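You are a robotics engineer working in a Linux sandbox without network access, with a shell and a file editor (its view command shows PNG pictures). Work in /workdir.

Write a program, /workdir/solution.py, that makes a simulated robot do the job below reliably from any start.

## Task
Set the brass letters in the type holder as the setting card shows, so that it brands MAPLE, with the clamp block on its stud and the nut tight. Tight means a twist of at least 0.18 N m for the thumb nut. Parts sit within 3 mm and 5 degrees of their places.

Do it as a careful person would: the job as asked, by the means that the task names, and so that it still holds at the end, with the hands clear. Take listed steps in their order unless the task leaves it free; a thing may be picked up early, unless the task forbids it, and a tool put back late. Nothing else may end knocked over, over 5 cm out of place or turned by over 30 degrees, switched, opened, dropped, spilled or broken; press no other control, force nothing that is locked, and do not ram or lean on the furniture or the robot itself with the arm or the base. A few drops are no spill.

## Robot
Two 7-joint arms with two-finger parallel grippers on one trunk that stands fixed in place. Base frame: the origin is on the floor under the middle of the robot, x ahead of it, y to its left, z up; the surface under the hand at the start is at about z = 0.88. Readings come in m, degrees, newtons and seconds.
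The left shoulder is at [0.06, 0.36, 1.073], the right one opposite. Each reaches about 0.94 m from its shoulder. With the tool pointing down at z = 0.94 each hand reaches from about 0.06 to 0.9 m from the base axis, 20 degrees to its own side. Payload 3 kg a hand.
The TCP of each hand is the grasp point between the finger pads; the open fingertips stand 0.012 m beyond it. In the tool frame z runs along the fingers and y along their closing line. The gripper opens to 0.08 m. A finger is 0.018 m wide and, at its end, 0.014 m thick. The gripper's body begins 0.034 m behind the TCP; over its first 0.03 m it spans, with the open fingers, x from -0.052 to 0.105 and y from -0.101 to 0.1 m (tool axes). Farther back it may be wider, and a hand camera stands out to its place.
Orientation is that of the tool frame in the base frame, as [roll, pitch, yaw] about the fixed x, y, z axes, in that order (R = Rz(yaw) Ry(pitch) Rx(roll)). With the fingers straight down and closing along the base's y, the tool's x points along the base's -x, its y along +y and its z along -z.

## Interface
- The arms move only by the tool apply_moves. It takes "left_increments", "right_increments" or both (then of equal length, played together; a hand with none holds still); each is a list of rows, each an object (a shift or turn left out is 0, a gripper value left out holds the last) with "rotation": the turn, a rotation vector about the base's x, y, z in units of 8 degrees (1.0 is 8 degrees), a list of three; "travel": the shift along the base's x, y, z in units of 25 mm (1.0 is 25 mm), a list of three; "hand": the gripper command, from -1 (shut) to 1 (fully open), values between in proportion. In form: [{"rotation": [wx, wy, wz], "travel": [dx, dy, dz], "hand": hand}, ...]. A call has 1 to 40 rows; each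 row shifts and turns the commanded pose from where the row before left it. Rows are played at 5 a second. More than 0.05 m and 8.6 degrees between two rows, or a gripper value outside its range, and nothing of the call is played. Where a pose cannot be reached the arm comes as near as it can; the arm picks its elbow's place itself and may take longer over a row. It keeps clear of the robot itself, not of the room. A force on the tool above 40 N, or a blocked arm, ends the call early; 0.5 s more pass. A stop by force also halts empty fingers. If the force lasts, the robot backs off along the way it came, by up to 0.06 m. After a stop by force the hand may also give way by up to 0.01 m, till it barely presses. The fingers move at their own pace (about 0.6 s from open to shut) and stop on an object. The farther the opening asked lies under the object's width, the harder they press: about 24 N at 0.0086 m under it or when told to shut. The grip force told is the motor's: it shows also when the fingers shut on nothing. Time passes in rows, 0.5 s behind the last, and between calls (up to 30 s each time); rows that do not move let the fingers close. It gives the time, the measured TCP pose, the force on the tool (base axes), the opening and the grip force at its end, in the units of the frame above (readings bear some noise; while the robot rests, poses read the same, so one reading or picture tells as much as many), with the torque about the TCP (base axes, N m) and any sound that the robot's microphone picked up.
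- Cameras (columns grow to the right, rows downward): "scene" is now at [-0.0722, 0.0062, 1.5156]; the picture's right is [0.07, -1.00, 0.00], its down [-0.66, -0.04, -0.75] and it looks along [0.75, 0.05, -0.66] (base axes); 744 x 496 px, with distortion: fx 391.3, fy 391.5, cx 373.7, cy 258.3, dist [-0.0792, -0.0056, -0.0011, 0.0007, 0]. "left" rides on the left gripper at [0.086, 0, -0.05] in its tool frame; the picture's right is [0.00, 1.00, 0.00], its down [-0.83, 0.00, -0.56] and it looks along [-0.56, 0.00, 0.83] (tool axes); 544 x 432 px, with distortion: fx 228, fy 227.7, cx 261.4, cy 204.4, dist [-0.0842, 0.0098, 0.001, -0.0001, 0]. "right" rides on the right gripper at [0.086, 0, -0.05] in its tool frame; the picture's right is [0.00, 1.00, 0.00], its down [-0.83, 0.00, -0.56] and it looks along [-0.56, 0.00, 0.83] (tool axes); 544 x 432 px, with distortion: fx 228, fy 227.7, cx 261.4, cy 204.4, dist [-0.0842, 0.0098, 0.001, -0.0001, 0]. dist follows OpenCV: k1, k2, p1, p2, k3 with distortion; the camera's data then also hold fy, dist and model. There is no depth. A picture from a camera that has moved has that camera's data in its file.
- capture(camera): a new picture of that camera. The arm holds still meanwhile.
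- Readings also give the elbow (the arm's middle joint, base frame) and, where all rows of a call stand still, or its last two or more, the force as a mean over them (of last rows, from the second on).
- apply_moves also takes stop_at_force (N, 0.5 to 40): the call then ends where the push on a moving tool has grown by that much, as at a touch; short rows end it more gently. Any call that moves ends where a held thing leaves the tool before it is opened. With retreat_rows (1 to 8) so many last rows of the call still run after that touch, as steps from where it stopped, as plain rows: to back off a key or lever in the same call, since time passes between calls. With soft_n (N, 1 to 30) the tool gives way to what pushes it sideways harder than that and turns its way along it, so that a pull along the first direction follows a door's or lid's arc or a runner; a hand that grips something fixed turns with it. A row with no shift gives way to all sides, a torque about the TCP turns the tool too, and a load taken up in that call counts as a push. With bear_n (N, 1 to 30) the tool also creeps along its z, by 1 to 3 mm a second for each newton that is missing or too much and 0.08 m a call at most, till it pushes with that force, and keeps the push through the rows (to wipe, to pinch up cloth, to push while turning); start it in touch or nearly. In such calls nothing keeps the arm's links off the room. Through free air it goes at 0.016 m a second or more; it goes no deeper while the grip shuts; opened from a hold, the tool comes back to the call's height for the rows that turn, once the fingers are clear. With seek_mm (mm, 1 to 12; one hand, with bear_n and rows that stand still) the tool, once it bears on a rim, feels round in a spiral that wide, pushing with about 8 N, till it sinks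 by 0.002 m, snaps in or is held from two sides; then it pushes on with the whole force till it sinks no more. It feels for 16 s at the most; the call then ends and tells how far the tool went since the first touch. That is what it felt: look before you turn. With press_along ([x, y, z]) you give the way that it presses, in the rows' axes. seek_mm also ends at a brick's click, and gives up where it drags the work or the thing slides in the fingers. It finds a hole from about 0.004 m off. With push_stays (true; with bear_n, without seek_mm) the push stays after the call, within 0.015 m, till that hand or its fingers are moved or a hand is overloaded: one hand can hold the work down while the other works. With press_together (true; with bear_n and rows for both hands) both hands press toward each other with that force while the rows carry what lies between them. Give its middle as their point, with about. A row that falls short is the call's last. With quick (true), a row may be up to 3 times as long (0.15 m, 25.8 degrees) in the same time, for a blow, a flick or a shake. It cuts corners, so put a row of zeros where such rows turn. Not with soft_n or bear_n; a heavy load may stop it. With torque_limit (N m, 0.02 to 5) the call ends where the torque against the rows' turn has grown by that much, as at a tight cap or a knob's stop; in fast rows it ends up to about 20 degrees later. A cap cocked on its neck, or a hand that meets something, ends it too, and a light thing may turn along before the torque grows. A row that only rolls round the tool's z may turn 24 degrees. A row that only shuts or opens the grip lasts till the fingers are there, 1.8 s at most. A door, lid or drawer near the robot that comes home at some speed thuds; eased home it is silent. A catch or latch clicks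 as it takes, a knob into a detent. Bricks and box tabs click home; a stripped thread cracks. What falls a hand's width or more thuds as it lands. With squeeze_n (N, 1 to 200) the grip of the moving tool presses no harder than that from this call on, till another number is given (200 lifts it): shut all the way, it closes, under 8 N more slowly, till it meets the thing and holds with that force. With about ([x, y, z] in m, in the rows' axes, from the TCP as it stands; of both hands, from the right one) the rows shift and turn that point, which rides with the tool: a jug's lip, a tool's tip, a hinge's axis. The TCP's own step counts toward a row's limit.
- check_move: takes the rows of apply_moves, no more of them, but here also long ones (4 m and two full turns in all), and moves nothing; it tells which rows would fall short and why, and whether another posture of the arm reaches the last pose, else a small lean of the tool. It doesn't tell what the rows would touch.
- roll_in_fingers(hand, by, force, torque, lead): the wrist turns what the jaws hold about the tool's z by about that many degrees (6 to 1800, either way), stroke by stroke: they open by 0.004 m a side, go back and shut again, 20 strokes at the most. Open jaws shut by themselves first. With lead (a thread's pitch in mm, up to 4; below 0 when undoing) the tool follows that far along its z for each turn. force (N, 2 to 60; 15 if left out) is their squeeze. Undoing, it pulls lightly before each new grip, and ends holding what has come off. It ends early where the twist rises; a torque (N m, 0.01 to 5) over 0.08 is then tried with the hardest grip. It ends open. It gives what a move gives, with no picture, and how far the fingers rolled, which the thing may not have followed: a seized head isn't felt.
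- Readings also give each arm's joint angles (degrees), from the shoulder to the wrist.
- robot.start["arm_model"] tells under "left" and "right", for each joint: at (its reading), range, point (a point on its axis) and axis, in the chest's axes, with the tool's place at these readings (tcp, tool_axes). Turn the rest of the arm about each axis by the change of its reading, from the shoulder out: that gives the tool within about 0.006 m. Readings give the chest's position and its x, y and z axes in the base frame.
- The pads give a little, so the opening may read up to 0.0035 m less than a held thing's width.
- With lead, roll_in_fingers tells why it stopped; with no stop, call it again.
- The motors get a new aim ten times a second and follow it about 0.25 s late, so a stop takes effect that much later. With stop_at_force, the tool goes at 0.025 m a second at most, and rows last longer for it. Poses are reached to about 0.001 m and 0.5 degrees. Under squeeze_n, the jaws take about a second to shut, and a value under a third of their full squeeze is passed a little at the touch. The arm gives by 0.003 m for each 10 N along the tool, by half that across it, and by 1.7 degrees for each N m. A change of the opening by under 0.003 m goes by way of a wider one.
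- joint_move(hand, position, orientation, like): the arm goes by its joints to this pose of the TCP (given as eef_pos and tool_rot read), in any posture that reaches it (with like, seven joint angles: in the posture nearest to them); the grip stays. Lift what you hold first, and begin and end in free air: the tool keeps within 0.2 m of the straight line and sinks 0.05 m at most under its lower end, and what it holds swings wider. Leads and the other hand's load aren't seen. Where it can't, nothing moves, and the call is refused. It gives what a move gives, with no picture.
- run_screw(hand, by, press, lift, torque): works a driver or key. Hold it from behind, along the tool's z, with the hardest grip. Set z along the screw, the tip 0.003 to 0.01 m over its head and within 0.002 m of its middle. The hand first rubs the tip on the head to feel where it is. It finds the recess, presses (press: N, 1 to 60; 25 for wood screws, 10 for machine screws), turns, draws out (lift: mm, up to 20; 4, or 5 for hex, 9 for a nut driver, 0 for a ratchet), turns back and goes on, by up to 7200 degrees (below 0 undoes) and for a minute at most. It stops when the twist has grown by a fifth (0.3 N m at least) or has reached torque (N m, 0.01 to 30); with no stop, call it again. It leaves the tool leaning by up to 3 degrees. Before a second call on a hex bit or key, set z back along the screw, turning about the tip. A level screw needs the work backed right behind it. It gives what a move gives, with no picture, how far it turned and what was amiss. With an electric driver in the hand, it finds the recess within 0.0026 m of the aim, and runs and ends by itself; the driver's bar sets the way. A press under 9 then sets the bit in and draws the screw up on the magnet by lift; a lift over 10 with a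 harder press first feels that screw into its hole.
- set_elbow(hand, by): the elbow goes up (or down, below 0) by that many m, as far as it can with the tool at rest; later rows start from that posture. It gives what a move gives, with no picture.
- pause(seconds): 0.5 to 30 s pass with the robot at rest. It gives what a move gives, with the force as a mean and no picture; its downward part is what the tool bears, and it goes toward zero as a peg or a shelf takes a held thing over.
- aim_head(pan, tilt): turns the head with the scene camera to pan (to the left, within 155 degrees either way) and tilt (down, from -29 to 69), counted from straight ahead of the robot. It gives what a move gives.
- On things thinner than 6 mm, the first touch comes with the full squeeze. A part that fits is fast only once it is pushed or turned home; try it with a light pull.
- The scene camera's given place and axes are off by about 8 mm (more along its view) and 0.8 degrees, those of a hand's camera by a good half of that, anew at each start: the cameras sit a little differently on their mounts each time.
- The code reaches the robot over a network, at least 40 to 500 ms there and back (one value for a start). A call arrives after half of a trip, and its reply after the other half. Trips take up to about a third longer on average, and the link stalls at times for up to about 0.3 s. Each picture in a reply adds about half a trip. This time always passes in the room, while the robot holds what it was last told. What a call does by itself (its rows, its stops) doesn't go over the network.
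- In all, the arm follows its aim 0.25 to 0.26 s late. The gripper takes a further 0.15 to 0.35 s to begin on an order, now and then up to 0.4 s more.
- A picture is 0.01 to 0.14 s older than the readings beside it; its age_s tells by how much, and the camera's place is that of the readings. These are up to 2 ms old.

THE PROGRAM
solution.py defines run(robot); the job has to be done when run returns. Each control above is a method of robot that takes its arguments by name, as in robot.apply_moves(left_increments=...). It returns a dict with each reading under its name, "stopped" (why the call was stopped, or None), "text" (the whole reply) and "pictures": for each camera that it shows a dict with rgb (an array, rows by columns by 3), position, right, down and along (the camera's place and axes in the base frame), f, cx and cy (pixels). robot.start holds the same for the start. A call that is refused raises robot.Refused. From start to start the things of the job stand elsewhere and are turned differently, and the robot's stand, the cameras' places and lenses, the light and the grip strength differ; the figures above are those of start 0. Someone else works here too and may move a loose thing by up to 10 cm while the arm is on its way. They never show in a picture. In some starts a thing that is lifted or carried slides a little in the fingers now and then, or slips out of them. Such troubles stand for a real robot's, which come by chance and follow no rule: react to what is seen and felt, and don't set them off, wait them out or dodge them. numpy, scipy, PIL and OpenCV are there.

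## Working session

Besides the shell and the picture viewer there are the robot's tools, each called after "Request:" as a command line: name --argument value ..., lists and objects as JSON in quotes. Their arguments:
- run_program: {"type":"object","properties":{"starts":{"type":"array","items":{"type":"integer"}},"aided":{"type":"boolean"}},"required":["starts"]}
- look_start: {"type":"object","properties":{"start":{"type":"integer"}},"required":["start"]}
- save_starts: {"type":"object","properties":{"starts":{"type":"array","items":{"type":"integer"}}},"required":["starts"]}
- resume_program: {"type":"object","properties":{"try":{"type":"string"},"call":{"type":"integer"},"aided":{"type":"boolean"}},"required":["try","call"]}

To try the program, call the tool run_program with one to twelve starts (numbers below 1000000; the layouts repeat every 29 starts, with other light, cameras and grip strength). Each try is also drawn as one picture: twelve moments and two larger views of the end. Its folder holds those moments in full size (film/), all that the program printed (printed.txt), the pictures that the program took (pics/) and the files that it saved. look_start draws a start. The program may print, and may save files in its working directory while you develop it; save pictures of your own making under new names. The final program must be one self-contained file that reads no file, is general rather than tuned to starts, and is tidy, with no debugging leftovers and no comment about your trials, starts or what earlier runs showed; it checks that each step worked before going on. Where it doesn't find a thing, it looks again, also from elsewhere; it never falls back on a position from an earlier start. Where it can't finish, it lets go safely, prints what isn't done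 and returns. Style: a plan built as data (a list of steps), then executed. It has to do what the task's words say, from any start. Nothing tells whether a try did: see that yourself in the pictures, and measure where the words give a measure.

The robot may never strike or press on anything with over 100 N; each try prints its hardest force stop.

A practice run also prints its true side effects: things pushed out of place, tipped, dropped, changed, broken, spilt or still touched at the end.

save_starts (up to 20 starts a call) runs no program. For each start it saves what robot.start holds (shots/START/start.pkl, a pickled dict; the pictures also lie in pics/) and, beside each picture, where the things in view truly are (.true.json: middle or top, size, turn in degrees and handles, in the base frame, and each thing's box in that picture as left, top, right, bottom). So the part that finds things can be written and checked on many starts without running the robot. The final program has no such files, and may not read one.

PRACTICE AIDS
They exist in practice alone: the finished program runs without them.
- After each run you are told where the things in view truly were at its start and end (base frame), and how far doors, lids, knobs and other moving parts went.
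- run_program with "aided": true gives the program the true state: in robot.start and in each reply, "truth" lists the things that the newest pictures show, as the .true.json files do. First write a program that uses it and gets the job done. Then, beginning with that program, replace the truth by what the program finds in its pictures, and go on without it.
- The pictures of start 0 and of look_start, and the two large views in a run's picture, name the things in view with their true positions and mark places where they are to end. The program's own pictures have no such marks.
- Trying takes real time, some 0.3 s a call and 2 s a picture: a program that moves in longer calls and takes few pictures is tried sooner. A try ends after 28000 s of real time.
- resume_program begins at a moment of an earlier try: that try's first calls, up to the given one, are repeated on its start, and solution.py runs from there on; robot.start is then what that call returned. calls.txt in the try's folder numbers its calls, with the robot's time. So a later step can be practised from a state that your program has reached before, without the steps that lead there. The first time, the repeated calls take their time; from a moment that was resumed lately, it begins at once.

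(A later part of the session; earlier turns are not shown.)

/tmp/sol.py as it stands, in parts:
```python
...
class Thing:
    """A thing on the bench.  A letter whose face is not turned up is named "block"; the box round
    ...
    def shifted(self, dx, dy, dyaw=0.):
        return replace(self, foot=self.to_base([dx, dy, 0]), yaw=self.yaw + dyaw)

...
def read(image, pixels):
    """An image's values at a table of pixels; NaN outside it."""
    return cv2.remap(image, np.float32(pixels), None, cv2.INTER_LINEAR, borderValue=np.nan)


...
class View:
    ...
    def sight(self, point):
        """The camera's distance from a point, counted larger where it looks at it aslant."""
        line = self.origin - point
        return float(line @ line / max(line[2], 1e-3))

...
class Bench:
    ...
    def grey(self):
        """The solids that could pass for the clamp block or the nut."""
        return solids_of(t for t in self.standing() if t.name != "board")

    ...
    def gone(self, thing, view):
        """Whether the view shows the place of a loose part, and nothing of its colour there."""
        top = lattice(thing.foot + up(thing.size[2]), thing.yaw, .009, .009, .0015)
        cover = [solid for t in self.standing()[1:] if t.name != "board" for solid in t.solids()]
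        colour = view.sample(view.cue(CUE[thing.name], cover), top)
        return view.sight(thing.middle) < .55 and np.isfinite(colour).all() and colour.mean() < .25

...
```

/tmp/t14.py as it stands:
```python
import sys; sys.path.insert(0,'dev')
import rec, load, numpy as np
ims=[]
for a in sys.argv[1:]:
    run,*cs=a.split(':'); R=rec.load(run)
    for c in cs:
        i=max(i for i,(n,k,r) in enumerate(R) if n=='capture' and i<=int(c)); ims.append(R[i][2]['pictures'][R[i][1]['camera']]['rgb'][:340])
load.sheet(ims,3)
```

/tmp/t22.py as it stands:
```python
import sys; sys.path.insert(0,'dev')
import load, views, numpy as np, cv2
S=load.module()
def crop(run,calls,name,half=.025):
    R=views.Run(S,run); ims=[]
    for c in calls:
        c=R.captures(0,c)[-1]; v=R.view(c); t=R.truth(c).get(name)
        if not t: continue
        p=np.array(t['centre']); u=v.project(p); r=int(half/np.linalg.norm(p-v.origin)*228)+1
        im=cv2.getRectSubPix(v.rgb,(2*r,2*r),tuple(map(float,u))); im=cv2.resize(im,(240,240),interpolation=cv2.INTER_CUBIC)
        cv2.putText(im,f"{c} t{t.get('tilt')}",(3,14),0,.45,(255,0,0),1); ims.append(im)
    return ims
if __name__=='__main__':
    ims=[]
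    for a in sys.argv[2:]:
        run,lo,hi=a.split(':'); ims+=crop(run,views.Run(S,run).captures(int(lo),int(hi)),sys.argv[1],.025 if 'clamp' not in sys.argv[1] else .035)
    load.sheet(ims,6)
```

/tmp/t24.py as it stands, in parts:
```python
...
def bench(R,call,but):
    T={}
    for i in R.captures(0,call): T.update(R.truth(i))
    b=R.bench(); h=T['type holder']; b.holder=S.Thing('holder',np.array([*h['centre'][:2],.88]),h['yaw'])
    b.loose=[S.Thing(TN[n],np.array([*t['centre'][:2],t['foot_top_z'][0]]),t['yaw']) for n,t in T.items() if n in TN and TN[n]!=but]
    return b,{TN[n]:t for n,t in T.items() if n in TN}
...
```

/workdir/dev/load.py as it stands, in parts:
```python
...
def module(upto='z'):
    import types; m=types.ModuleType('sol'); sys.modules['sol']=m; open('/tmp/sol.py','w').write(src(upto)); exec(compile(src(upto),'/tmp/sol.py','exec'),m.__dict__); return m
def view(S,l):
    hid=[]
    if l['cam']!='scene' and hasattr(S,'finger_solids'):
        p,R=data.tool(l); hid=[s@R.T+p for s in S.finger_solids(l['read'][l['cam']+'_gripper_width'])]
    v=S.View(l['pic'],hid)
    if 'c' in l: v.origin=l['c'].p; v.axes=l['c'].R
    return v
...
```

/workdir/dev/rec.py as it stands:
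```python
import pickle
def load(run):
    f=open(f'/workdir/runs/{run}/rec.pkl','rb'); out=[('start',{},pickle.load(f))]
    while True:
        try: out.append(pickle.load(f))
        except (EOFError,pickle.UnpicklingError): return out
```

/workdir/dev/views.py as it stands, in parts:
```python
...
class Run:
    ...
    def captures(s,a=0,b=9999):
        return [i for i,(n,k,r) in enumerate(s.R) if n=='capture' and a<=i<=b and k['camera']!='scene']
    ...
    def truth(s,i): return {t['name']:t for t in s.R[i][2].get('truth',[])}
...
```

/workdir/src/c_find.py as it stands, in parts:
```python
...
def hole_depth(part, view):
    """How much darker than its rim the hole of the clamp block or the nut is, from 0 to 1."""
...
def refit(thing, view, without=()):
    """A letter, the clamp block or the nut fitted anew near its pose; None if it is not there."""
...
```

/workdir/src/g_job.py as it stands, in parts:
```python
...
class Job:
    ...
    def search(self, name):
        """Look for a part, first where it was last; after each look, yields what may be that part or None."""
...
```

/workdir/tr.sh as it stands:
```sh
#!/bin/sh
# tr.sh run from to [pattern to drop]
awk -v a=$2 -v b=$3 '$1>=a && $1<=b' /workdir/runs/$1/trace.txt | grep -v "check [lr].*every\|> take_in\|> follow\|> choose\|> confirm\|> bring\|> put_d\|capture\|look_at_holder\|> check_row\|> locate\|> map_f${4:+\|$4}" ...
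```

Request:
run_program --starts '[410,404,62,411,412,413,414,415]' --aided true

```text
start 410: the program ran to its end; ended at 1538 s after 690 calls; force stops 0; side effects: none; picture: runs/036_start410/film.png
truly, at the start (base frame, m): letter e type middle [0.825, -0.031, 0.891], turned -93.0 degrees; letter l type middle [0.811, 0.209, 0.893], turned 95.0 degrees; letter p type middle [0.82, 0.13, 0.893], turned 62.0 degrees; letter a type middle [0.613, -0.108, 0.893], turned 129.0 degrees; letter m type middle [0.711, -0.044, 0.891], turned 178.0 degrees; clamp block middle [0.673, -0.164, 0.886], turned 178.0 degrees; thumb nut middle [0.717, 0.018, 0.887], turned 1.0 degrees; vice jaw middle [0.59, -0.3, 0.95], slid to 0.0 (shut 0.0, open 0.08); setting card middle [0.674, 0.245, 0.922], turned -88.0 degrees; vice screw bar middle [0.515, -0.3, 0.926], turned to 0.0 degrees (shut 0.0, open 200.0); letter h type middle [0.77, 0.081, 0.901], turned -92.0 degrees; letter s type middle [0.77, -0.063, 0.901], turned -88.0 degrees; type holder middle [0.655, 0.02, 0.903], turned -90.0 degrees; pasteboard care card middle [0.855, -0.3, 0.88], turned -86.0 degrees; bench scale tare button middle [0.884, -0.155, 0.899], slid to -0.0 (shut 0.0, open 0.002); type board middle [0.77, -0.015, 0.884], turned -90.0 degrees
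truly, at the end (base frame, m): letter e type middle [0.655, 0.084, 0.915], turned -91.0 degrees; letter l type middle [0.654, 0.069, 0.915], turned -91.0 degrees; letter p type middle [0.654, 0.053, 0.915], turned -91.0 degrees; letter a type middle [0.654, 0.034, 0.915], turned -91.0 degrees; letter m type middle [0.654, 0.013, 0.915], turned -91.0 degrees; clamp block middle [0.653, -0.023, 0.908], turned -91.0 degrees; thumb nut middle [0.652, -0.033, 0.921], turned -53.0 degrees; vice screw bar middle [0.515, -0.3, 0.926], turned to 0.0 degrees (shut 0.0, open 200.0)
truly, parts that move: vice jaw slides from 0 (shut) to 80 (open) mm: 0 at the start, 0 to 0 on the way, 0 at the end; vice screw bar turns from 0 (shut) to 200 (open) degrees: 0 at the start, 0 to 0 on the way, 0 at the end; bench scale tare button slides from 0 (shut) to 2 (open) mm: -0 at the start, -0 to -0 on the way, -0 at the end; abrasives drawer slides from 0 (shut) to 330 (open) mm: 0 at the start, 0 to 0 on the way, 0 at the end; wax drawer slides from 0 (shut) to 330 (open) mm: 0 at the start, 0 to 0 on the way, 0 at the end
Hitch: the block is not where it was.
Hitch: the A does not sit right.
Done.
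nut yaw 27 124 !50 !49 !41 !40 39 38
last seen E[0,1,0] L[0,0,0] P[0,0,0] A[0,1,0] M[0,1,0] clamp[-1,1,0] nut[0,0,0]
calls 690 clock 1538 cpu 169

start 404: the program ran to its end; ended at 1422 s after 644 calls; force stops 0; side effects: none; picture: runs/036_start404/film.png
truly, at the start (base frame, m): letter e type middle [0.571, 0.176, 0.893], turned 178.0 degrees; letter l type middle [0.576, 0.0, 0.893], turned 149.0 degrees; letter p type middle [0.5, 0.229, 0.893], turned 104.0 degrees; letter a type middle [0.494, -0.118, 0.893], turned -29.0 degrees; letter m type middle [0.588, 0.094, 0.896], turned 67.0 degrees; clamp block middle [0.566, -0.059, 0.886], turned 65.0 degrees; thumb nut middle [0.437, 0.032, 0.887], turned 35.0 degrees; vice jaw middle [0.44, -0.25, 0.95], slid to 0.0 (shut 0.0, open 0.08); setting card middle [0.598, 0.317, 0.922], turned -86.0 degrees; letter s type middle [0.632, -0.015, 0.901], turned -87.0 degrees; vice screw bar middle [0.365, -0.25, 0.926], turned to 0.0 degrees (shut 0.0, open 200.0); bench scale tare button middle [0.734, -0.105, 0.899], slid to -0.0 (shut 0.0, open 0.002); type holder middle [0.505, 0.07, 0.903], turned -90.0 degrees; type board middle [0.632, 0.033, 0.884], turned -89.0 degrees; pasteboard care card middle [0.705, -0.25, 0.88], turned -86.0 degrees; letter h type middle [0.631, 0.129, 0.901], turned -91.0 degrees
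truly, at the end (base frame, m): letter e type middle [0.505, 0.135, 0.915], turned -90.0 degrees; letter l type middle [0.505, 0.12, 0.915], turned -90.0 degrees; letter p type middle [0.505, 0.104, 0.915], turned -90.0 degrees; letter a type middle [0.505, 0.085, 0.915], turned -90.0 degrees; letter m type middle [0.506, 0.064, 0.915], turned -90.0 degrees; clamp block middle [0.506, 0.027, 0.908], turned -90.0 degrees; thumb nut middle [0.506, 0.017, 0.921], turned -33.0 degrees; vice screw bar middle [0.365, -0.25, 0.926], turned to 0.0 degrees (shut 0.0, open 200.0); vice jaw middle [0.44, -0.25, 0.95], slid to 0.0 (shut 0.0, open 0.08)
truly, parts that move: vice jaw slides from 0 (shut) to 80 (open) mm: 0 at the start, 0 to 0 on the way, 0 at the end; vice screw bar turns from 0 (shut) to 200 (open) degrees: 0 at the start, 0 to 0 on the way, 0 at the end; bench scale tare button slides from 0 (shut) to 2 (open) mm: -0 at the start, -0 to -0 on the way, -0 at the end; abrasives drawer slides from 0 (shut) to 330 (open) mm: 0 at the start, 0 to 0 on the way, 0 at the end; wax drawer slides from 0 (shut) to 330 (open) mm: 0 at the start, 0 to 0 on the way, 0 at the end
Hitch: the E is not where it was.
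Hitch: the E has left the fingers.
Hitch: the M is not where it was.
Hitch: the nut has left the fingers.
Done.
nut yaw 27 134 !66 !63 !57 !57 !57 !57
last seen E[0,-1,0] L[0,-1,0] P[0,-1,0] A[0,-1,0] M[0,0,0] clamp[0,0,0] nut[0,0,0]
calls 644 clock 1422 cpu 198

start 62: the program ran to its end; ended at 1393 s after 680 calls; force stops 0; side effects: none; picture: runs/036_start62/film.png
truly, at the start (base frame, m): letter e type middle [0.825, -0.031, 0.891], turned -93.0 degrees; letter l type middle [0.811, 0.209, 0.893], turned 95.0 degrees; letter p type middle [0.82, 0.13, 0.893], turned 62.0 degrees; letter a type middle [0.613, -0.108, 0.893], turned 129.0 degrees; letter m type middle [0.711, -0.044, 0.891], turned 178.0 degrees; clamp block middle [0.673, -0.164, 0.886], turned 178.0 degrees; thumb nut middle [0.717, 0.018, 0.887], turned 1.0 degrees; vice jaw middle [0.59, -0.3, 0.95], slid to 0.0 (shut 0.0, open 0.08); vice screw bar middle [0.515, -0.3, 0.926], turned to 0.0 degrees (shut 0.0, open 200.0); setting card middle [0.674, 0.245, 0.922], turned -88.0 degrees; letter s type middle [0.77, -0.063, 0.901], turned -88.0 degrees; type holder middle [0.655, 0.02, 0.903], turned -90.0 degrees; pasteboard care card middle [0.855, -0.3, 0.88], turned -86.0 degrees; type board middle [0.77, -0.015, 0.884], turned -90.0 degrees; bench scale tare button middle [0.884, -0.155, 0.899], slid to -0.0 (shut 0.0, open 0.002); letter h type middle [0.77, 0.081, 0.901], turned -92.0 degrees
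truly, at the end (base frame, m): letter e type middle [0.656, 0.085, 0.915], turned -91.0 degrees; letter l type middle [0.655, 0.07, 0.915], turned -91.0 degrees; letter p type middle [0.655, 0.054, 0.915], turned -91.0 degrees; letter a type middle [0.655, 0.035, 0.915], turned -91.0 degrees; letter m type middle [0.654, 0.014, 0.915], turned -91.0 degrees; clamp block middle [0.653, -0.023, 0.908], turned -91.0 degrees; thumb nut middle [0.653, -0.033, 0.921], turned -60.0 degrees; vice screw bar middle [0.515, -0.3, 0.926], turned to 0.0 degrees (shut 0.0, open 200.0)
truly, parts that move: vice jaw slides from 0 (shut) to 80 (open) mm: 0 at the start, 0 to 0 on the way, 0 at the end; vice screw bar turns from 0 (shut) to 200 (open) degrees: 0 at the start, 0 to 0 on the way, 0 at the end; bench scale tare button slides from 0 (shut) to 2 (open) mm: -0 at the start, -0 to -0 on the way, -0 at the end; wax drawer slides from 0 (shut) to 330 (open) mm: 0 at the start, 0 to 0 on the way, 0 at the end; dial turns from 0 (shut) to 355 (open) degrees: 0 at the start, 0 to 0 on the way, 0 at the end; ink pad lid turns from 0 (shut) to 180 (open) degrees: 180 at the start, 180 to 180 on the way, 180 at the end; abrasives drawer slides from 0 (shut) to 330 (open) mm: 0 at the start, 0 to 0 on the way, 0 at the end
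Hitch: the block has left the fingers.
held 375 A [-1.1  0.1  3. ] tilt 0
Done.
nut yaw 27 115 !48 !38 !34 !33 !31 !31
last seen E[0,1,0] L[0,0,0] P[0,0,0] A[0,1,0] M[0,0,0] clamp[0,0,0] nut[1,0,0]
calls 680 clock 1393 cpu 179

start 411: the program ran to its end; ended at 901 s after 436 calls; force stops 0; side effects: none; picture: runs/036_start411/film.png
truly, at the start (base frame, m): letter e type middle [0.575, 0.015, 0.893], turned -103.0 degrees; letter l type middle [0.661, 0.049, 0.893], turned -121.0 degrees; letter p type middle [0.493, 0.137, 0.893], turned 124.0 degrees; letter a type middle [0.634, -0.174, 0.901], turned 89.0 degrees; letter m type middle [0.634, -0.006, 0.901], turned -144.0 degrees; clamp block middle [0.463, -0.147, 0.886], turned -113.0 degrees; thumb nut middle [0.517, -0.165, 0.887], turned 143.0 degrees; vice jaw middle [0.44, -0.3, 0.95], slid to 0.0 (shut 0.0, open 0.08); setting card middle [0.557, 0.262, 0.922], turned -92.0 degrees; vice screw bar middle [0.365, -0.3, 0.926], turned to 0.0 degrees (shut 0.0, open 200.0); letter s type middle [0.62, -0.063, 0.901], turned -88.0 degrees; letter h type middle [0.62, 0.081, 0.901], turned -92.0 degrees; type holder middle [0.505, 0.02, 0.903], turned -90.0 degrees; bench scale tare button middle [0.734, -0.155, 0.899], slid to -0.0 (shut 0.0, open 0.002); type board middle [0.62, -0.015, 0.884], turned -90.0 degrees; pasteboard care card middle [0.705, -0.3, 0.88], turned -86.0 degrees
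truly, at the end (base frame, m): letter e type middle [0.505, 0.086, 0.915], turned -90.0 degrees; letter l type middle [0.506, 0.07, 0.915], turned -90.0 degrees; letter p type middle [0.506, 0.054, 0.915], turned -90.0 degrees; letter a type middle [0.506, 0.036, 0.915], turned -90.0 degrees; letter m type middle [0.506, 0.014, 0.915], turned -90.0 degrees; clamp block middle [0.507, -0.022, 0.908], turned -89.0 degrees; thumb nut middle [0.507, -0.032, 0.921], turned 173.0 degrees; vice screw bar middle [0.365, -0.3, 0.926], turned to 0.0 degrees (shut 0.0, open 200.0); vice jaw middle [0.44, -0.3, 0.95], slid to 0.0 (shut 0.0, open 0.08)
truly, parts that move: vice jaw slides from 0 (shut) to 80 (open) mm: 0 at the start, 0 to 0 on the way, 0 at the end; vice screw bar turns from 0 (shut) to 200 (open) degrees: 0 at the start, 0 to 0 on the way, 0 at the end; bench scale tare button slides from 0 (shut) to 2 (open) mm: -0 at the start, -0 to -0 on the way, -0 at the end; abrasives drawer slides from 0 (shut) to 330 (open) mm: 0 at the start, 0 to 0 on the way, 0 at the end; wax drawer slides from 0 (shut) to 330 (open) mm: 0 at the start, 0 to 0 on the way, 0 at the end
Hitch: the E is not where it was.
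Done.
nut yaw 27 -16 !-88 !-88 !267 !264 !264 !263
last seen E[1,-1,0] L[1,0,0] P[1,0,0] A[0,0,0] M[1,0,0] clamp[0,1,0] nut[1,1,0]
calls 436 clock 901 cpu 90

start 412: the program ran to its end; ended at 855 s after 442 calls; force stops 0; side effects: none; picture: runs/036_start412/film.png
truly, at the start (base frame, m): letter e type middle [0.622, -0.105, 0.893], turned -36.0 degrees; letter l type middle [0.675, -0.051, 0.901], turned 69.0 degrees; letter p type middle [0.484, -0.106, 0.893], turned 152.0 degrees; letter a type middle [0.714, -0.156, 0.893], turned -21.0 degrees; letter m type middle [0.567, 0.13, 0.893], turned 164.0 degrees; clamp block middle [0.528, -0.165, 0.886], turned 157.0 degrees; thumb nut middle [0.596, -0.201, 0.887], turned -118.0 degrees; setting card middle [0.648, 0.227, 0.922], turned -91.0 degrees; vice jaw middle [0.489, -0.35, 0.95], slid to 0.0 (shut 0.0, open 0.08); vice screw bar middle [0.415, -0.35, 0.926], turned to 0.0 degrees (shut 0.0, open 200.0); letter h type middle [0.67, 0.031, 0.901], turned -92.0 degrees; type holder middle [0.555, -0.03, 0.903], turned -90.0 degrees; letter s type middle [0.67, -0.113, 0.901], turned -88.0 degrees; bare ash butter board middle [0.815, 0.195, 0.886], turned 0.0 degrees; type board middle [0.67, -0.065, 0.884], turned -90.0 degrees; bench scale tare button middle [0.784, -0.205, 0.899], slid to -0.0 (shut 0.0, open 0.002)
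truly, at the end (base frame, m): letter e type middle [0.556, 0.038, 0.915], turned -90.0 degrees; letter l type middle [0.556, 0.023, 0.915], turned -90.0 degrees; letter p type middle [0.556, 0.007, 0.915], turned -90.0 degrees; letter a type middle [0.556, -0.012, 0.915], turned -90.0 degrees; letter m type middle [0.556, -0.033, 0.915], turned -90.0 degrees; clamp block middle [0.556, -0.07, 0.908], turned -90.0 degrees; thumb nut middle [0.557, -0.08, 0.921], turned -83.0 degrees; vice screw bar middle [0.415, -0.35, 0.926], turned to 0.0 degrees (shut 0.0, open 200.0); vice jaw middle [0.489, -0.35, 0.95], slid to 0.0 (shut 0.0, open 0.08)
truly, parts that move: vice jaw slides from 0 (shut) to 80 (open) mm: 0 at the start, 0 to 0 on the way, 0 at the end; vice screw bar turns from 0 (shut) to 200 (open) degrees: 0 at the start, 0 to 0 on the way, 0 at the end; bench scale tare button slides from 0 (shut) to 2 (open) mm: -0 at the start, -0 to -0 on the way, -0 at the end; wax drawer slides from 0 (shut) to 330 (open) mm: 0 at the start, 0 to 0 on the way, 0 at the end; abrasives drawer slides from 0 (shut) to 330 (open) mm: 0 at the start, 0 to 0 on the way, 0 at the end; dial turns from 0 (shut) to 355 (open) degrees: 0 at the start, 0 to 0 on the way, 0 at the end
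Hitch: the A is not where it was.
Done.
nut yaw 27 92 !17 !21 !12 !8 !7 !7
last seen E[1,0,0] L[0,0,0] P[0,0,0] A[0,0,0] M[0,0,0] clamp[0,0,0] nut[1,1,0]
calls 442 clock 855 cpu 77

start 413: the program ran to its end; ended at 1284 s after 726 calls; force stops 0; side effects: none; picture: runs/036_start413/film.png
truly, at the start (base frame, m): letter e type middle [0.459, -0.138, 0.893], turned -50.0 degrees; letter l type middle [0.67, 0.125, 0.893], turned -150.0 degrees; letter p type middle [0.501, 0.159, 0.893], turned -57.0 degrees; letter a type middle [0.571, 0.012, 0.893], turned 3.0 degrees; letter m type middle [0.668, -0.063, 0.893], turned -36.0 degrees; clamp block middle [0.552, -0.169, 0.886], turned -125.0 degrees; thumb nut middle [0.505, -0.101, 0.887], turned 81.0 degrees; setting card middle [0.572, 0.277, 0.922], turned -78.0 degrees; vice jaw middle [0.44, -0.3, 0.95], slid to 0.0 (shut 0.0, open 0.08); pasteboard care card middle [0.705, -0.3, 0.88], turned -86.0 degrees; bench scale tare button middle [0.734, -0.155, 0.899], slid to -0.0 (shut 0.0, open 0.002); letter s type middle [0.62, -0.063, 0.901], turned -88.0 degrees; bare ash butter board middle [0.765, 0.245, 0.886], turned 0.0 degrees; rubber stamp middle [0.83, -0.25, 0.919], turned -90.0 degrees; letter h type middle [0.62, 0.081, 0.901], turned -92.0 degrees; ink pad middle [0.824, -0.365, 0.887], turned -90.0 degrees
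truly, at the end (base frame, m): letter e type middle [0.505, 0.085, 0.915], turned -90.0 degrees; letter l type middle [0.505, 0.069, 0.915], turned -90.0 degrees; letter p type middle [0.505, 0.053, 0.915], turned -90.0 degrees; letter a type middle [0.506, 0.034, 0.915], turned -90.0 degrees; letter m type middle [0.506, 0.013, 0.915], turned -90.0 degrees; clamp block middle [0.506, -0.023, 0.908], turned -89.0 degrees; thumb nut middle [0.506, -0.033, 0.921], turned 96.0 degrees; vice screw bar middle [0.365, -0.3, 0.926], turned to 0.0 degrees (shut 0.0, open 200.0); vice jaw middle [0.44, -0.3, 0.95], slid to 0.0 (shut 0.0, open 0.08)
truly, parts that move: vice jaw slides from 0 (shut) to 80 (open) mm: 0 at the start, 0 to 0 on the way, 0 at the end; bench scale tare button slides from 0 (shut) to 2 (open) mm: -0 at the start, -0 to -0 on the way, -0 at the end; vice screw bar turns from 0 (shut) to 200 (open) degrees: 0 at the start, 0 to 0 on the way, 0 at the end; wax drawer slides from 0 (shut) to 330 (open) mm: 0 at the start, 0 to 0 on the way, 0 at the end; abrasives drawer slides from 0 (shut) to 330 (open) mm: 0 at the start, 0 to 0 on the way, 0 at the end
Hitch: the E has left the fingers.
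Hitch: the right arm stopped: stopped in row 1 (right hand): the held thing left the tool; the commanded pose is now the measured one.
held 194 E [-0.  -0.1  2.5] tilt 2
Hitch: the L has left the fingers.
Hitch: the block has left the fingers.
held 371 L [ 0.3 -0.   2.6] tilt 0
Done.
nut yaw 27 -90 !199 !202 !191 !190 !186 !186
last seen E[1,-1,0] L[1,-1,0] P[1,-1,0] A[1,0,0] M[1,0,0] clamp[0,0,0] nut[1,0,0]
calls 726 clock 1284 cpu 182

start 414: the program ran to its end; ended at 1279 s after 619 calls; force stops 0; side effects: none; picture: runs/036_start414/film.png
truly, at the start (base frame, m): letter e type middle [0.765, 0.129, 0.901], turned -109.0 degrees; letter l type middle [0.814, -0.115, 0.893], turned -118.0 degrees; letter p type middle [0.725, 0.069, 0.893], turned -102.0 degrees; letter a type middle [0.787, -0.022, 0.901], turned -157.0 degrees; letter m type middle [0.719, -0.012, 0.893], turned -110.0 degrees; clamp block middle [0.705, -0.111, 0.886], turned -156.0 degrees; thumb nut middle [0.628, -0.129, 0.887], turned -6.0 degrees; setting card middle [0.663, 0.236, 0.922], turned -93.0 degrees; vice jaw middle [0.59, -0.3, 0.95], slid to 0.0 (shut 0.0, open 0.08); vice screw bar middle [0.515, -0.3, 0.926], turned to 0.0 degrees (shut 0.0, open 200.0); type holder middle [0.655, 0.02, 0.903], turned -90.0 degrees; letter h type middle [0.776, 0.072, 0.901], turned -93.0 degrees; type board middle [0.774, -0.024, 0.884], turned -91.0 degrees; bare ash butter board middle [0.915, 0.245, 0.886], turned 0.0 degrees; letter s type middle [0.773, -0.072, 0.901], turned -89.0 degrees; abrasives drawer middle [0.766, 0.273, 0.723], slid to 0.0 (shut 0.0, open 0.33)
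truly, at the end (base frame, m): letter e type middle [0.655, 0.085, 0.915], turned -90.0 degrees; letter l type middle [0.655, 0.069, 0.915], turned -90.0 degrees; letter p type middle [0.655, 0.053, 0.915], turned -90.0 degrees; letter a type middle [0.655, 0.035, 0.915], turned -90.0 degrees; letter m type middle [0.656, 0.013, 0.915], turned -90.0 degrees; clamp block middle [0.656, -0.023, 0.908], turned -90.0 degrees; thumb nut middle [0.656, -0.033, 0.921], turned 91.0 degrees; vice screw bar middle [0.515, -0.3, 0.926], turned to 0.0 degrees (shut 0.0, open 200.0)
truly, parts that move: vice jaw slides from 0 (shut) to 80 (open) mm: 0 at the start, 0 to 0 on the way, 0 at the end; vice screw bar turns from 0 (shut) to 200 (open) degrees: 0 at the start, 0 to 0 on the way, 0 at the end; abrasives drawer slides from 0 (shut) to 330 (open) mm: 0 at the start, 0 to 0 on the way, 0 at the end; bench scale tare button slides from 0 (shut) to 2 (open) mm: -0 at the start, -0 to -0 on the way, -0 at the end; wax drawer slides from 0 (shut) to 330 (open) mm: 0 at the start, 0 to 0 on the way, 0 at the end
held 203 A [ 10.1   0.4 -12.3] tilt 1
Hitch: the A does not sit right.
Hitch: the fingers did not get hold of the nut.
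Done.
nut yaw 28 263 !187 182 !182 182 181 181 180
last seen E[0,0,0] L[1,0,0] P[1,0,0] A[0,-1,0] M[1,0,0] clamp[0,-1,0] nut[0,-1,0]
calls 619 clock 1279 cpu 179

start 415: the program ran to its end; ended at 1353 s after 651 calls; force stops 0; side effects: none; picture: runs/036_start415/film.png
truly, at the start (base frame, m): letter e type middle [0.662, 0.214, 0.893], turned -146.0 degrees; letter l type middle [0.666, 0.052, 0.887], turned -168.0 degrees; letter p type middle [0.664, 0.14, 0.893], turned 32.0 degrees; letter a type middle [0.642, -0.017, 0.901], turned -96.0 degrees; letter m type middle [0.565, 0.141, 0.893], turned -155.0 degrees; clamp block middle [0.471, -0.175, 0.886], turned -108.0 degrees; thumb nut middle [0.544, -0.153, 0.887], turned 90.0 degrees; setting card middle [0.507, 0.261, 0.922], turned -106.0 degrees; vice jaw middle [0.44, -0.3, 0.95], slid to 0.0 (shut 0.0, open 0.08); letter s type middle [0.62, -0.063, 0.901], turned -88.0 degrees; letter h type middle [0.62, 0.081, 0.901], turned -92.0 degrees; bench scale tare button middle [0.734, -0.155, 0.899], slid to -0.0 (shut 0.0, open 0.002); vice screw bar middle [0.365, -0.3, 0.926], turned to 0.0 degrees (shut 0.0, open 200.0); type board middle [0.62, -0.015, 0.884], turned -90.0 degrees; pasteboard care card middle [0.705, -0.3, 0.88], turned -86.0 degrees; type holder middle [0.505, 0.02, 0.903], turned -90.0 degrees
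truly, at the end (base frame, m): letter e type middle [0.506, 0.088, 0.915], turned -90.0 degrees; letter l type middle [0.506, 0.072, 0.915], turned -90.0 degrees; letter p type middle [0.506, 0.056, 0.915], turned -90.0 degrees; letter a type middle [0.506, 0.038, 0.915], turned -90.0 degrees; letter m type middle [0.506, 0.016, 0.915], turned -90.0 degrees; clamp block middle [0.507, -0.019, 0.908], turned -89.0 degrees; thumb nut middle [0.507, -0.03, 0.921], turned 118.0 degrees; vice screw bar middle [0.365, -0.3, 0.926], turned to 0.0 degrees (shut 0.0, open 200.0); vice jaw middle [0.44, -0.3, 0.95], slid to 0.0 (shut 0.0, open 0.08)
truly, parts that move: vice jaw slides from 0 (shut) to 80 (open) mm: 0 at the start, 0 to 0 on the way, 0 at the end; bench scale tare button slides from 0 (shut) to 2 (open) mm: -0 at the start, -0 to -0 on the way, -0 at the end; vice screw bar turns from 0 (shut) to 200 (open) degrees: 0 at the start, 0 to 0 on the way, 0 at the end; wax drawer slides from 0 (shut) to 330 (open) mm: 0 at the start, 0 to 0 on the way, 0 at the end; abrasives drawer slides from 0 (shut) to 330 (open) mm: 0 at the start, 0 to 0 on the way, 0 at the end
Hitch: the fingers met something on their way down to the block.
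Hitch: the P has left the fingers.
Hitch: the left arm stopped: stopped in row 1 (left hand): the held thing left the tool; the commanded pose is now the measured one.
Hitch: the P has left the fingers.
Hitch: the left arm stopped: stopped in row 1 (left hand): the held thing left the tool; the commanded pose is now the measured one.
held 354 A [-0.1  0.3  3.1] tilt 1
Done.
nut yaw 27 -74 !216 !214 !208 !208 !208 !208
last seen E[1,0,0] L[1,0,0] P[1,0,0] A[0,0,0] M[1,0,0] clamp[-1,1,0] nut[1,1,0]
calls 651 clock 1352 cpu 183
```

```bash
cd /workdir; ./tr.sh 036_start414 186 216 take_in | cut -c1-150; n=$(grep "> recover" runs/036_start414/trace.txt | tail -1 | awk '{print $1}'); echo; ./tr.sh 036_start414 $((n-10)) $((n)) take_in | cut -c1-150;  python /tmp/t14.py 036_start414:194:203:216
```

```text
186 376 apply r 3 [.7022,-.1092,.9507] [-180.0,-15.0,.5] F [.6,-.9,-.3] M -.03 w .0337 .0 
187 382 apply r 26 [.7235,-.1012,1.0042] [179.6,15.0,-158.8] F [-.3,-.3,.8] M .04 w .0337 .0 
188 382 < locate A[.7109,-.108,.88] -179.8 s0.89/.19
189 382 < choose <right A[.7109,-.108,.88] -179.8 s0.89/.19 P[.7109,-.108,.906] 0 0 o0.034 -> P[.6558,.0346,.928] 90 0 c0.3 seat>
191 387 apply r 7 [.7113,-.1066,.9504] [179.6,.1,179.9] F [.6,-.3,.3] M .02 w .0337 .1 
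192 387 < confirm A[.7136,-.1116,.88] -179.8 s0.81/.19
193 390 apply r 3 [.714,-.1104,.9223] [179.6,.1,179.9] F [.2,1.4,-.3] M .01 w .0337 .1 
194 392 apply r 3 [.713,-.1117,.9222] [179.6,.1,179.9] F [.0,-.1,.7] M -.02 w .0337 .1 
195 393 apply r 3 [.713,-.1117,.9221] [179.6,.1,179.9] F [.0,-.4,.7] M .01 w .0337 .0 
196 394 apply r 3 [.714,-.1117,.9223] [179.6,.1,179.9] F [.4,-.7,.2] M -.04 w .0337 .1 
197 397 apply r 8 {'f': 4} [.714,-.1113,.9061] [179.6,.1,179.9] F [-.3,-.4,.0] M -.03 w .0337 .1 
198 398 apply r 3 {'squeeze_n': 40} [.714,-.1112,.9062] [179.6,.1,179.9] F [-.3,-.1,-.6] M .0 w .0217 22.0 
199 400 apply r 6 [.7135,-.113,.9358] [179.6,.1,179.9] F [-.8,.6,-1.2] M .01 w .0217 21.8 
201 403 apply r 3 [.7136,-.113,.9386] [179.6,.1,179.9] F [.4,-.5,-1.2] M -.01 w .0217 21.8 
202 408 apply r 24 [.6564,.0355,.9724] [179.6,-.2,-89.8] F [-.3,.0,-1.8] M .03 w .0217 22.2 
203 408 HELD A [ 10.1 .4 -12.3] tilt 1
203 408 < follow_holder holder[.6547,.0201,.88] -89.9 s0.73/.18
204 410 apply r 5 [.6551,.0287,.9459] [179.6,-.2,-89.8] F [-.3,.7,.0] M .04 w .0217 22.0 
205 412 apply r 3 [.6539,.0279,.9457] [179.6,-.2,-89.8] F [.9,.1,-.8] M .01 w .0217 22.0 
206 413 apply r 3 [.655,.0286,.9461] [179.6,-.2,-89.8] F [.0,.5,-1.4] M .01 w .0217 22.0 
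207 414 apply r 3 [.6549,.0275,.9459] [179.6,-.2,-89.8] F [-.6,-.6,-.5] M .01 w .0217 21.8 
207 414 < bring_over P[.6547,.028,.9282] 90 0
208 418 apply r 12 {'f': 4} [.6548,.0275,.9273] [179.6,-.2,-89.8] F [-.2,.0,-1.1] M -.01 w .0217 22.6 
209 419 apply r 3 [.6549,.0275,.9282] [179.6,-.2,-89.8] F [-.1,.1,-.7] M -.02 w .0217 21.5 
210 423 apply r 18 {'f': 3.5} [.6557,.0353,.9284] [179.6,-.2,-89.8] F [-.3,-1.9,-.3] M .0 w .0217 22.3 STOP18 force
211 425 apply r 3 {'squeeze_n': 40} [.6557,.0353,.9284] [179.6,-.2,-89.8] F [.5,.5,.5] M .05 w .0339 .0 
212 427 apply r 6 [.656,.0352,.9589] [-179.9,-.2,-89.8] F [.4,.4,-.3] M .01 w .0339 .2 
214 428 apply r 3 [.6559,.0354,.9606] [-179.9,-.2,-89.8] F [.3,-.2,.2] M -.01 w .0339 .0 
215 432 apply r 16 [.5981,.0517,.9897] [179.9,.1,.2] F [.7,.5,-.3] M -.03 w .0339 .1 
216 432 < follow_holder holder[.6538,.0196,.88] -89.8 s0.66/.17
216 432 > recover

358 705 < follow_holder holder[.6559,.0205,.88] -89.8 s0.58/.18
358 705 < locate nut[.6279,-.1287,.88] -15.5 s0.48/.12
359 705 < choose <right nut[.6279,-.1287,.88] -15.5 s0.48/.12 P[.6279,-.1287,.895] 104 0 o0.038 -> P[.6562,-.033,.929] 140 0 c0.4 seat>
361 711 apply r 18 [.6277,-.1273,.9403] [-179.9,-.1,-75.5] F [-.1,-.1,.5] M -.01 w .0378 .1 
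362 711 < confirm nut[.6277,-.1289,.88] -15.5 s0.57/.18
363 715 apply r 4 [.627,-.1281,.909] [180.0,-.1,-75.5] F [-.2,-.8,.0] M .01 w .0378 .1 
364 716 apply r 3 [.6281,-.1294,.9091] [-179.9,-.1,-75.5] F [-.6,.3,-.3] M -.02 w .0378 .0 
365 718 apply r 3 [.6281,-.1294,.9092] [-179.9,-.1,-75.5] F [-.8,.2,.4] M -.01 w .0378 .1 
366 719 apply r 3 [.628,-.1283,.9091] [-179.9,-.1,-75.5] F [-.2,.5,.1] M -.01 w .0378 .1 
367 721 apply r 7 {'f': 4} [.6269,-.1296,.8954] [180.0,-.1,-75.5] F [.1,.4,-.2] M .01 w .0378 .0 
368 723 apply r 3 {'squeeze_n': 40} [.6269,-.1296,.8955] [-179.9,-.1,-75.5] F [-.4,-.2,-.3] M -.01 w .0 16.5 
368 723 > recover
```

View /workdir/v/a.png

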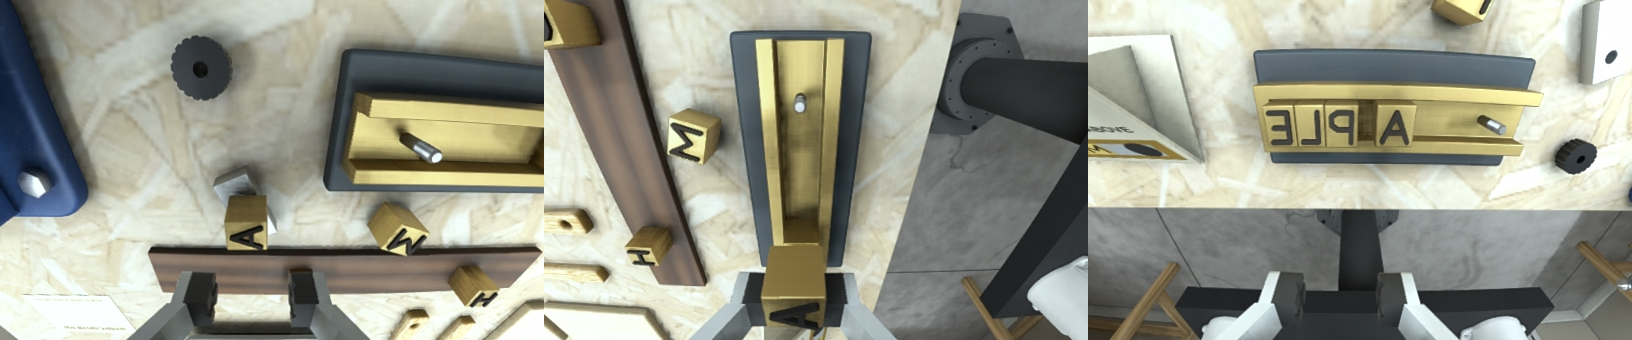

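```bash
cd /workdir; grep "< take_in" runs/036_start414/trace.txt | awk '$1<200' | python -c "
import sys,re
for l in sys.stdin:
    m=re.search(r'clamp\[.*?s[\d./]+',l); print(l.split()[0], m[0][-10:] if m else '-', end=' | ')"
cat > /tmp/t45.py <<'E'
import sys,re,glob
tot=0
for f in sorted(sum((glob.glob(f'/workdir/runs/{p}*/trace.txt') for p in sys.argv[1:]),[])):
    L=open(f).read().splitlines(); tot+=1
    for name in ('clamp','nut'):
        s=''; first=None
        for l in L:
            if f'> locate {name}' in l: break
            if '< take_in' in l and first is None: first=l.split()[0]
            if '< take_in' in l and l.split()[0]!=first: s+='x' if name+'[' in l else '.'
        if '.' in s: print(f.split('/')[3],name,s[:70])
print(tot)
E
echo; python /tmp/t45.py 027 03; python /tmp/t22.py "clamp block" 036_start414:1:185
```

```text
40 s0.51/0.53 | 40 s0.51/0.53 | 40 s0.59/0.42 | 40 s0.59/0.42 | 40 s0.59/0.42 | 40 s0.59/0.42 | 40 s0.59/0.42 | 40 s0.59/0.42 | 40 s0.59/0.42 | 40 s0.59/0.42 | 45 s0.59/0.42 | 62 s0.59/0.42 | 66 s0.56/0.28 | 96 - | 131 - | 171 - | 188 - | 192 - | 
027_start63 clamp xxxxxxxxx..
027_start71 clamp xxx....
027_start72 clamp xxxx..............
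032_start305 clamp xxxxxxxxxxxxxxxxx...
032_start322 clamp ............
032_start332 nut xxxxxxxxx.xxxxxx
036_start413 nut .xxxxxxxxxxxxxxxxxxxxxxxxxx
036_start414 clamp xxx.......
036_start62 clamp xxxxxxxxxxxxxxxx..
41
```

View /workdir/v/a.png

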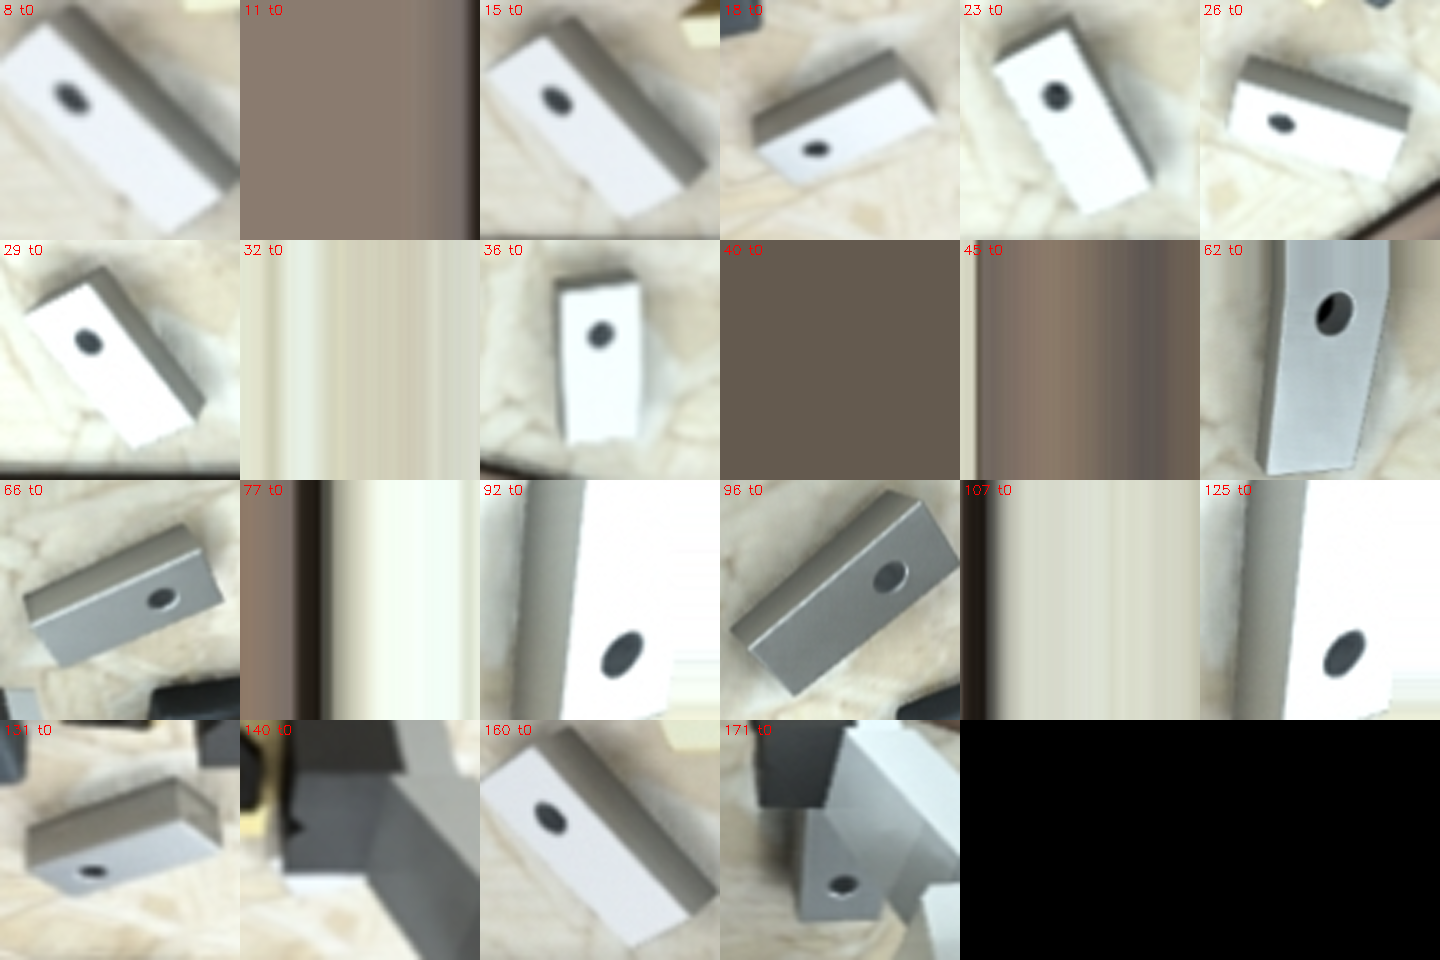

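```bash
cd /workdir; cat > /tmp/t46.py <<'E'
import sys; sys.path.insert(0,'dev')
import load, views, numpy as np, glob, re
from multiprocessing import Pool
S=load.module()
def one(f):
    run=f.split('/')[1]; out=[]
    try: R=views.Run(S,run); b=R.bench()
    except Exception as e: return out
    rng=np.random.default_rng(0); L=open(f).read().splitlines()
    cs=sorted({int(l.split()[0]) for l in L if '> take_in' in l}); cs=R.captures(0,cs[0])+cs[1:]
    for c in cs:
        if R.R[c][0]!='capture': continue
        v=None
        for name,full in (('clamp','clamp block'),('nut','thumb nut')):
            t=R.truth(c).get(full)
            if not t or abs(t['foot_top_z'][0]-.88)>.002 or t.get('tilt',0)>3: continue
            v=v or R.view(c); th=S.Thing(name,np.array([*t['centre'][:2],.88]),t['yaw']).shifted(*rng.normal(0,.0007,2),rng.normal(0,1))
            if b.gone(th,v): out.append((run,c,name,True,bool(S.refit(th,v,b.grey())),round(S.hole_depth(th,v),2),round(v.sight(th.middle),2)))
            if rng.random()<.15:
                x=th.shifted(0,rng.choice([-.04,.04]))
                if b.gone(x,v): out.append((run,c,name,False,bool(S.refit(x,v,b.grey())),round(S.hole_depth(x,v),2),0))
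    return out
if __name__=='__main__':
    with Pool(2) as p: A=sum(p.map(one,sorted(glob.glob('runs/027*/trace.txt')+glob.glob('runs/03*/trace.txt'))),[])
    T=[a for a in A if a[3]]; F=[a for a in A if not a[3]]
    print('there but gone',len(T),'kept by refit',sum(a[4] for a in T),'kept by hole',sum(a[5]>.15 for a in T)); print([a for a in T if not a[4] or a[5]<=.15])
    print('absent',len(F),'kept by refit',sum(a[4] for a in F),'by hole',sum(a[5]>.15 for a in F))
E
python /tmp/t46.py; cat > /tmp/t47.py <<'E'
import re,glob,collections
D=collections.defaultdict(list)
for f in sorted(glob.glob('runs/02[4-9]*/trace.txt')+glob.glob('runs/03*/trace.txt')):
    L=open(f).read().splitlines()
    for i,l in enumerate(L):
        m=re.search(r'> put_down <\w+ (\w+)\[.*-> P\[[^,]+,[^,]+, ([\d.]+)',l)
        k=m and next((k for k in L[i:i+14] if "stop_at_force': 3}" in k),None)
        if k: D[m[1] if len(m[1])>1 else 'letter'].append(round((float(re.search(r'\[[^,]+,[^,]+, ([\d.]+)\]',k)[1])-float(m[2]))*1000))
for n in D: print(n,len(D[n]),sorted(D[n])[-8:])
E
python /tmp/t47.py
```

```text
there but gone 30 kept by refit 27 kept by hole 27
[('032_start319', 15, 'clamp', True, True, 0.14, 0.48), ('032_start322', 317, 'nut', True, False, 0.7, 0.18), ('036_start414', 188, 'clamp', True, False, -0.04, 0.19), ('036_start414', 192, 'clamp', True, False, 0.08, 0.17)]
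absent 195 kept by refit 0 by hole 1
clamp 32 [0, 1, 1, 1, 1, 1, 1, 3]
block 51 [1, 1, 1, 1, 2, 2, 2, 2]
letter 85 [1, 1, 1, 1, 2, 3, 12, 12]
stray 16 [-1, -1, 0, 0, 0, 0, 1, 5]
nut 4 [-2, 0, 0, 1]
```

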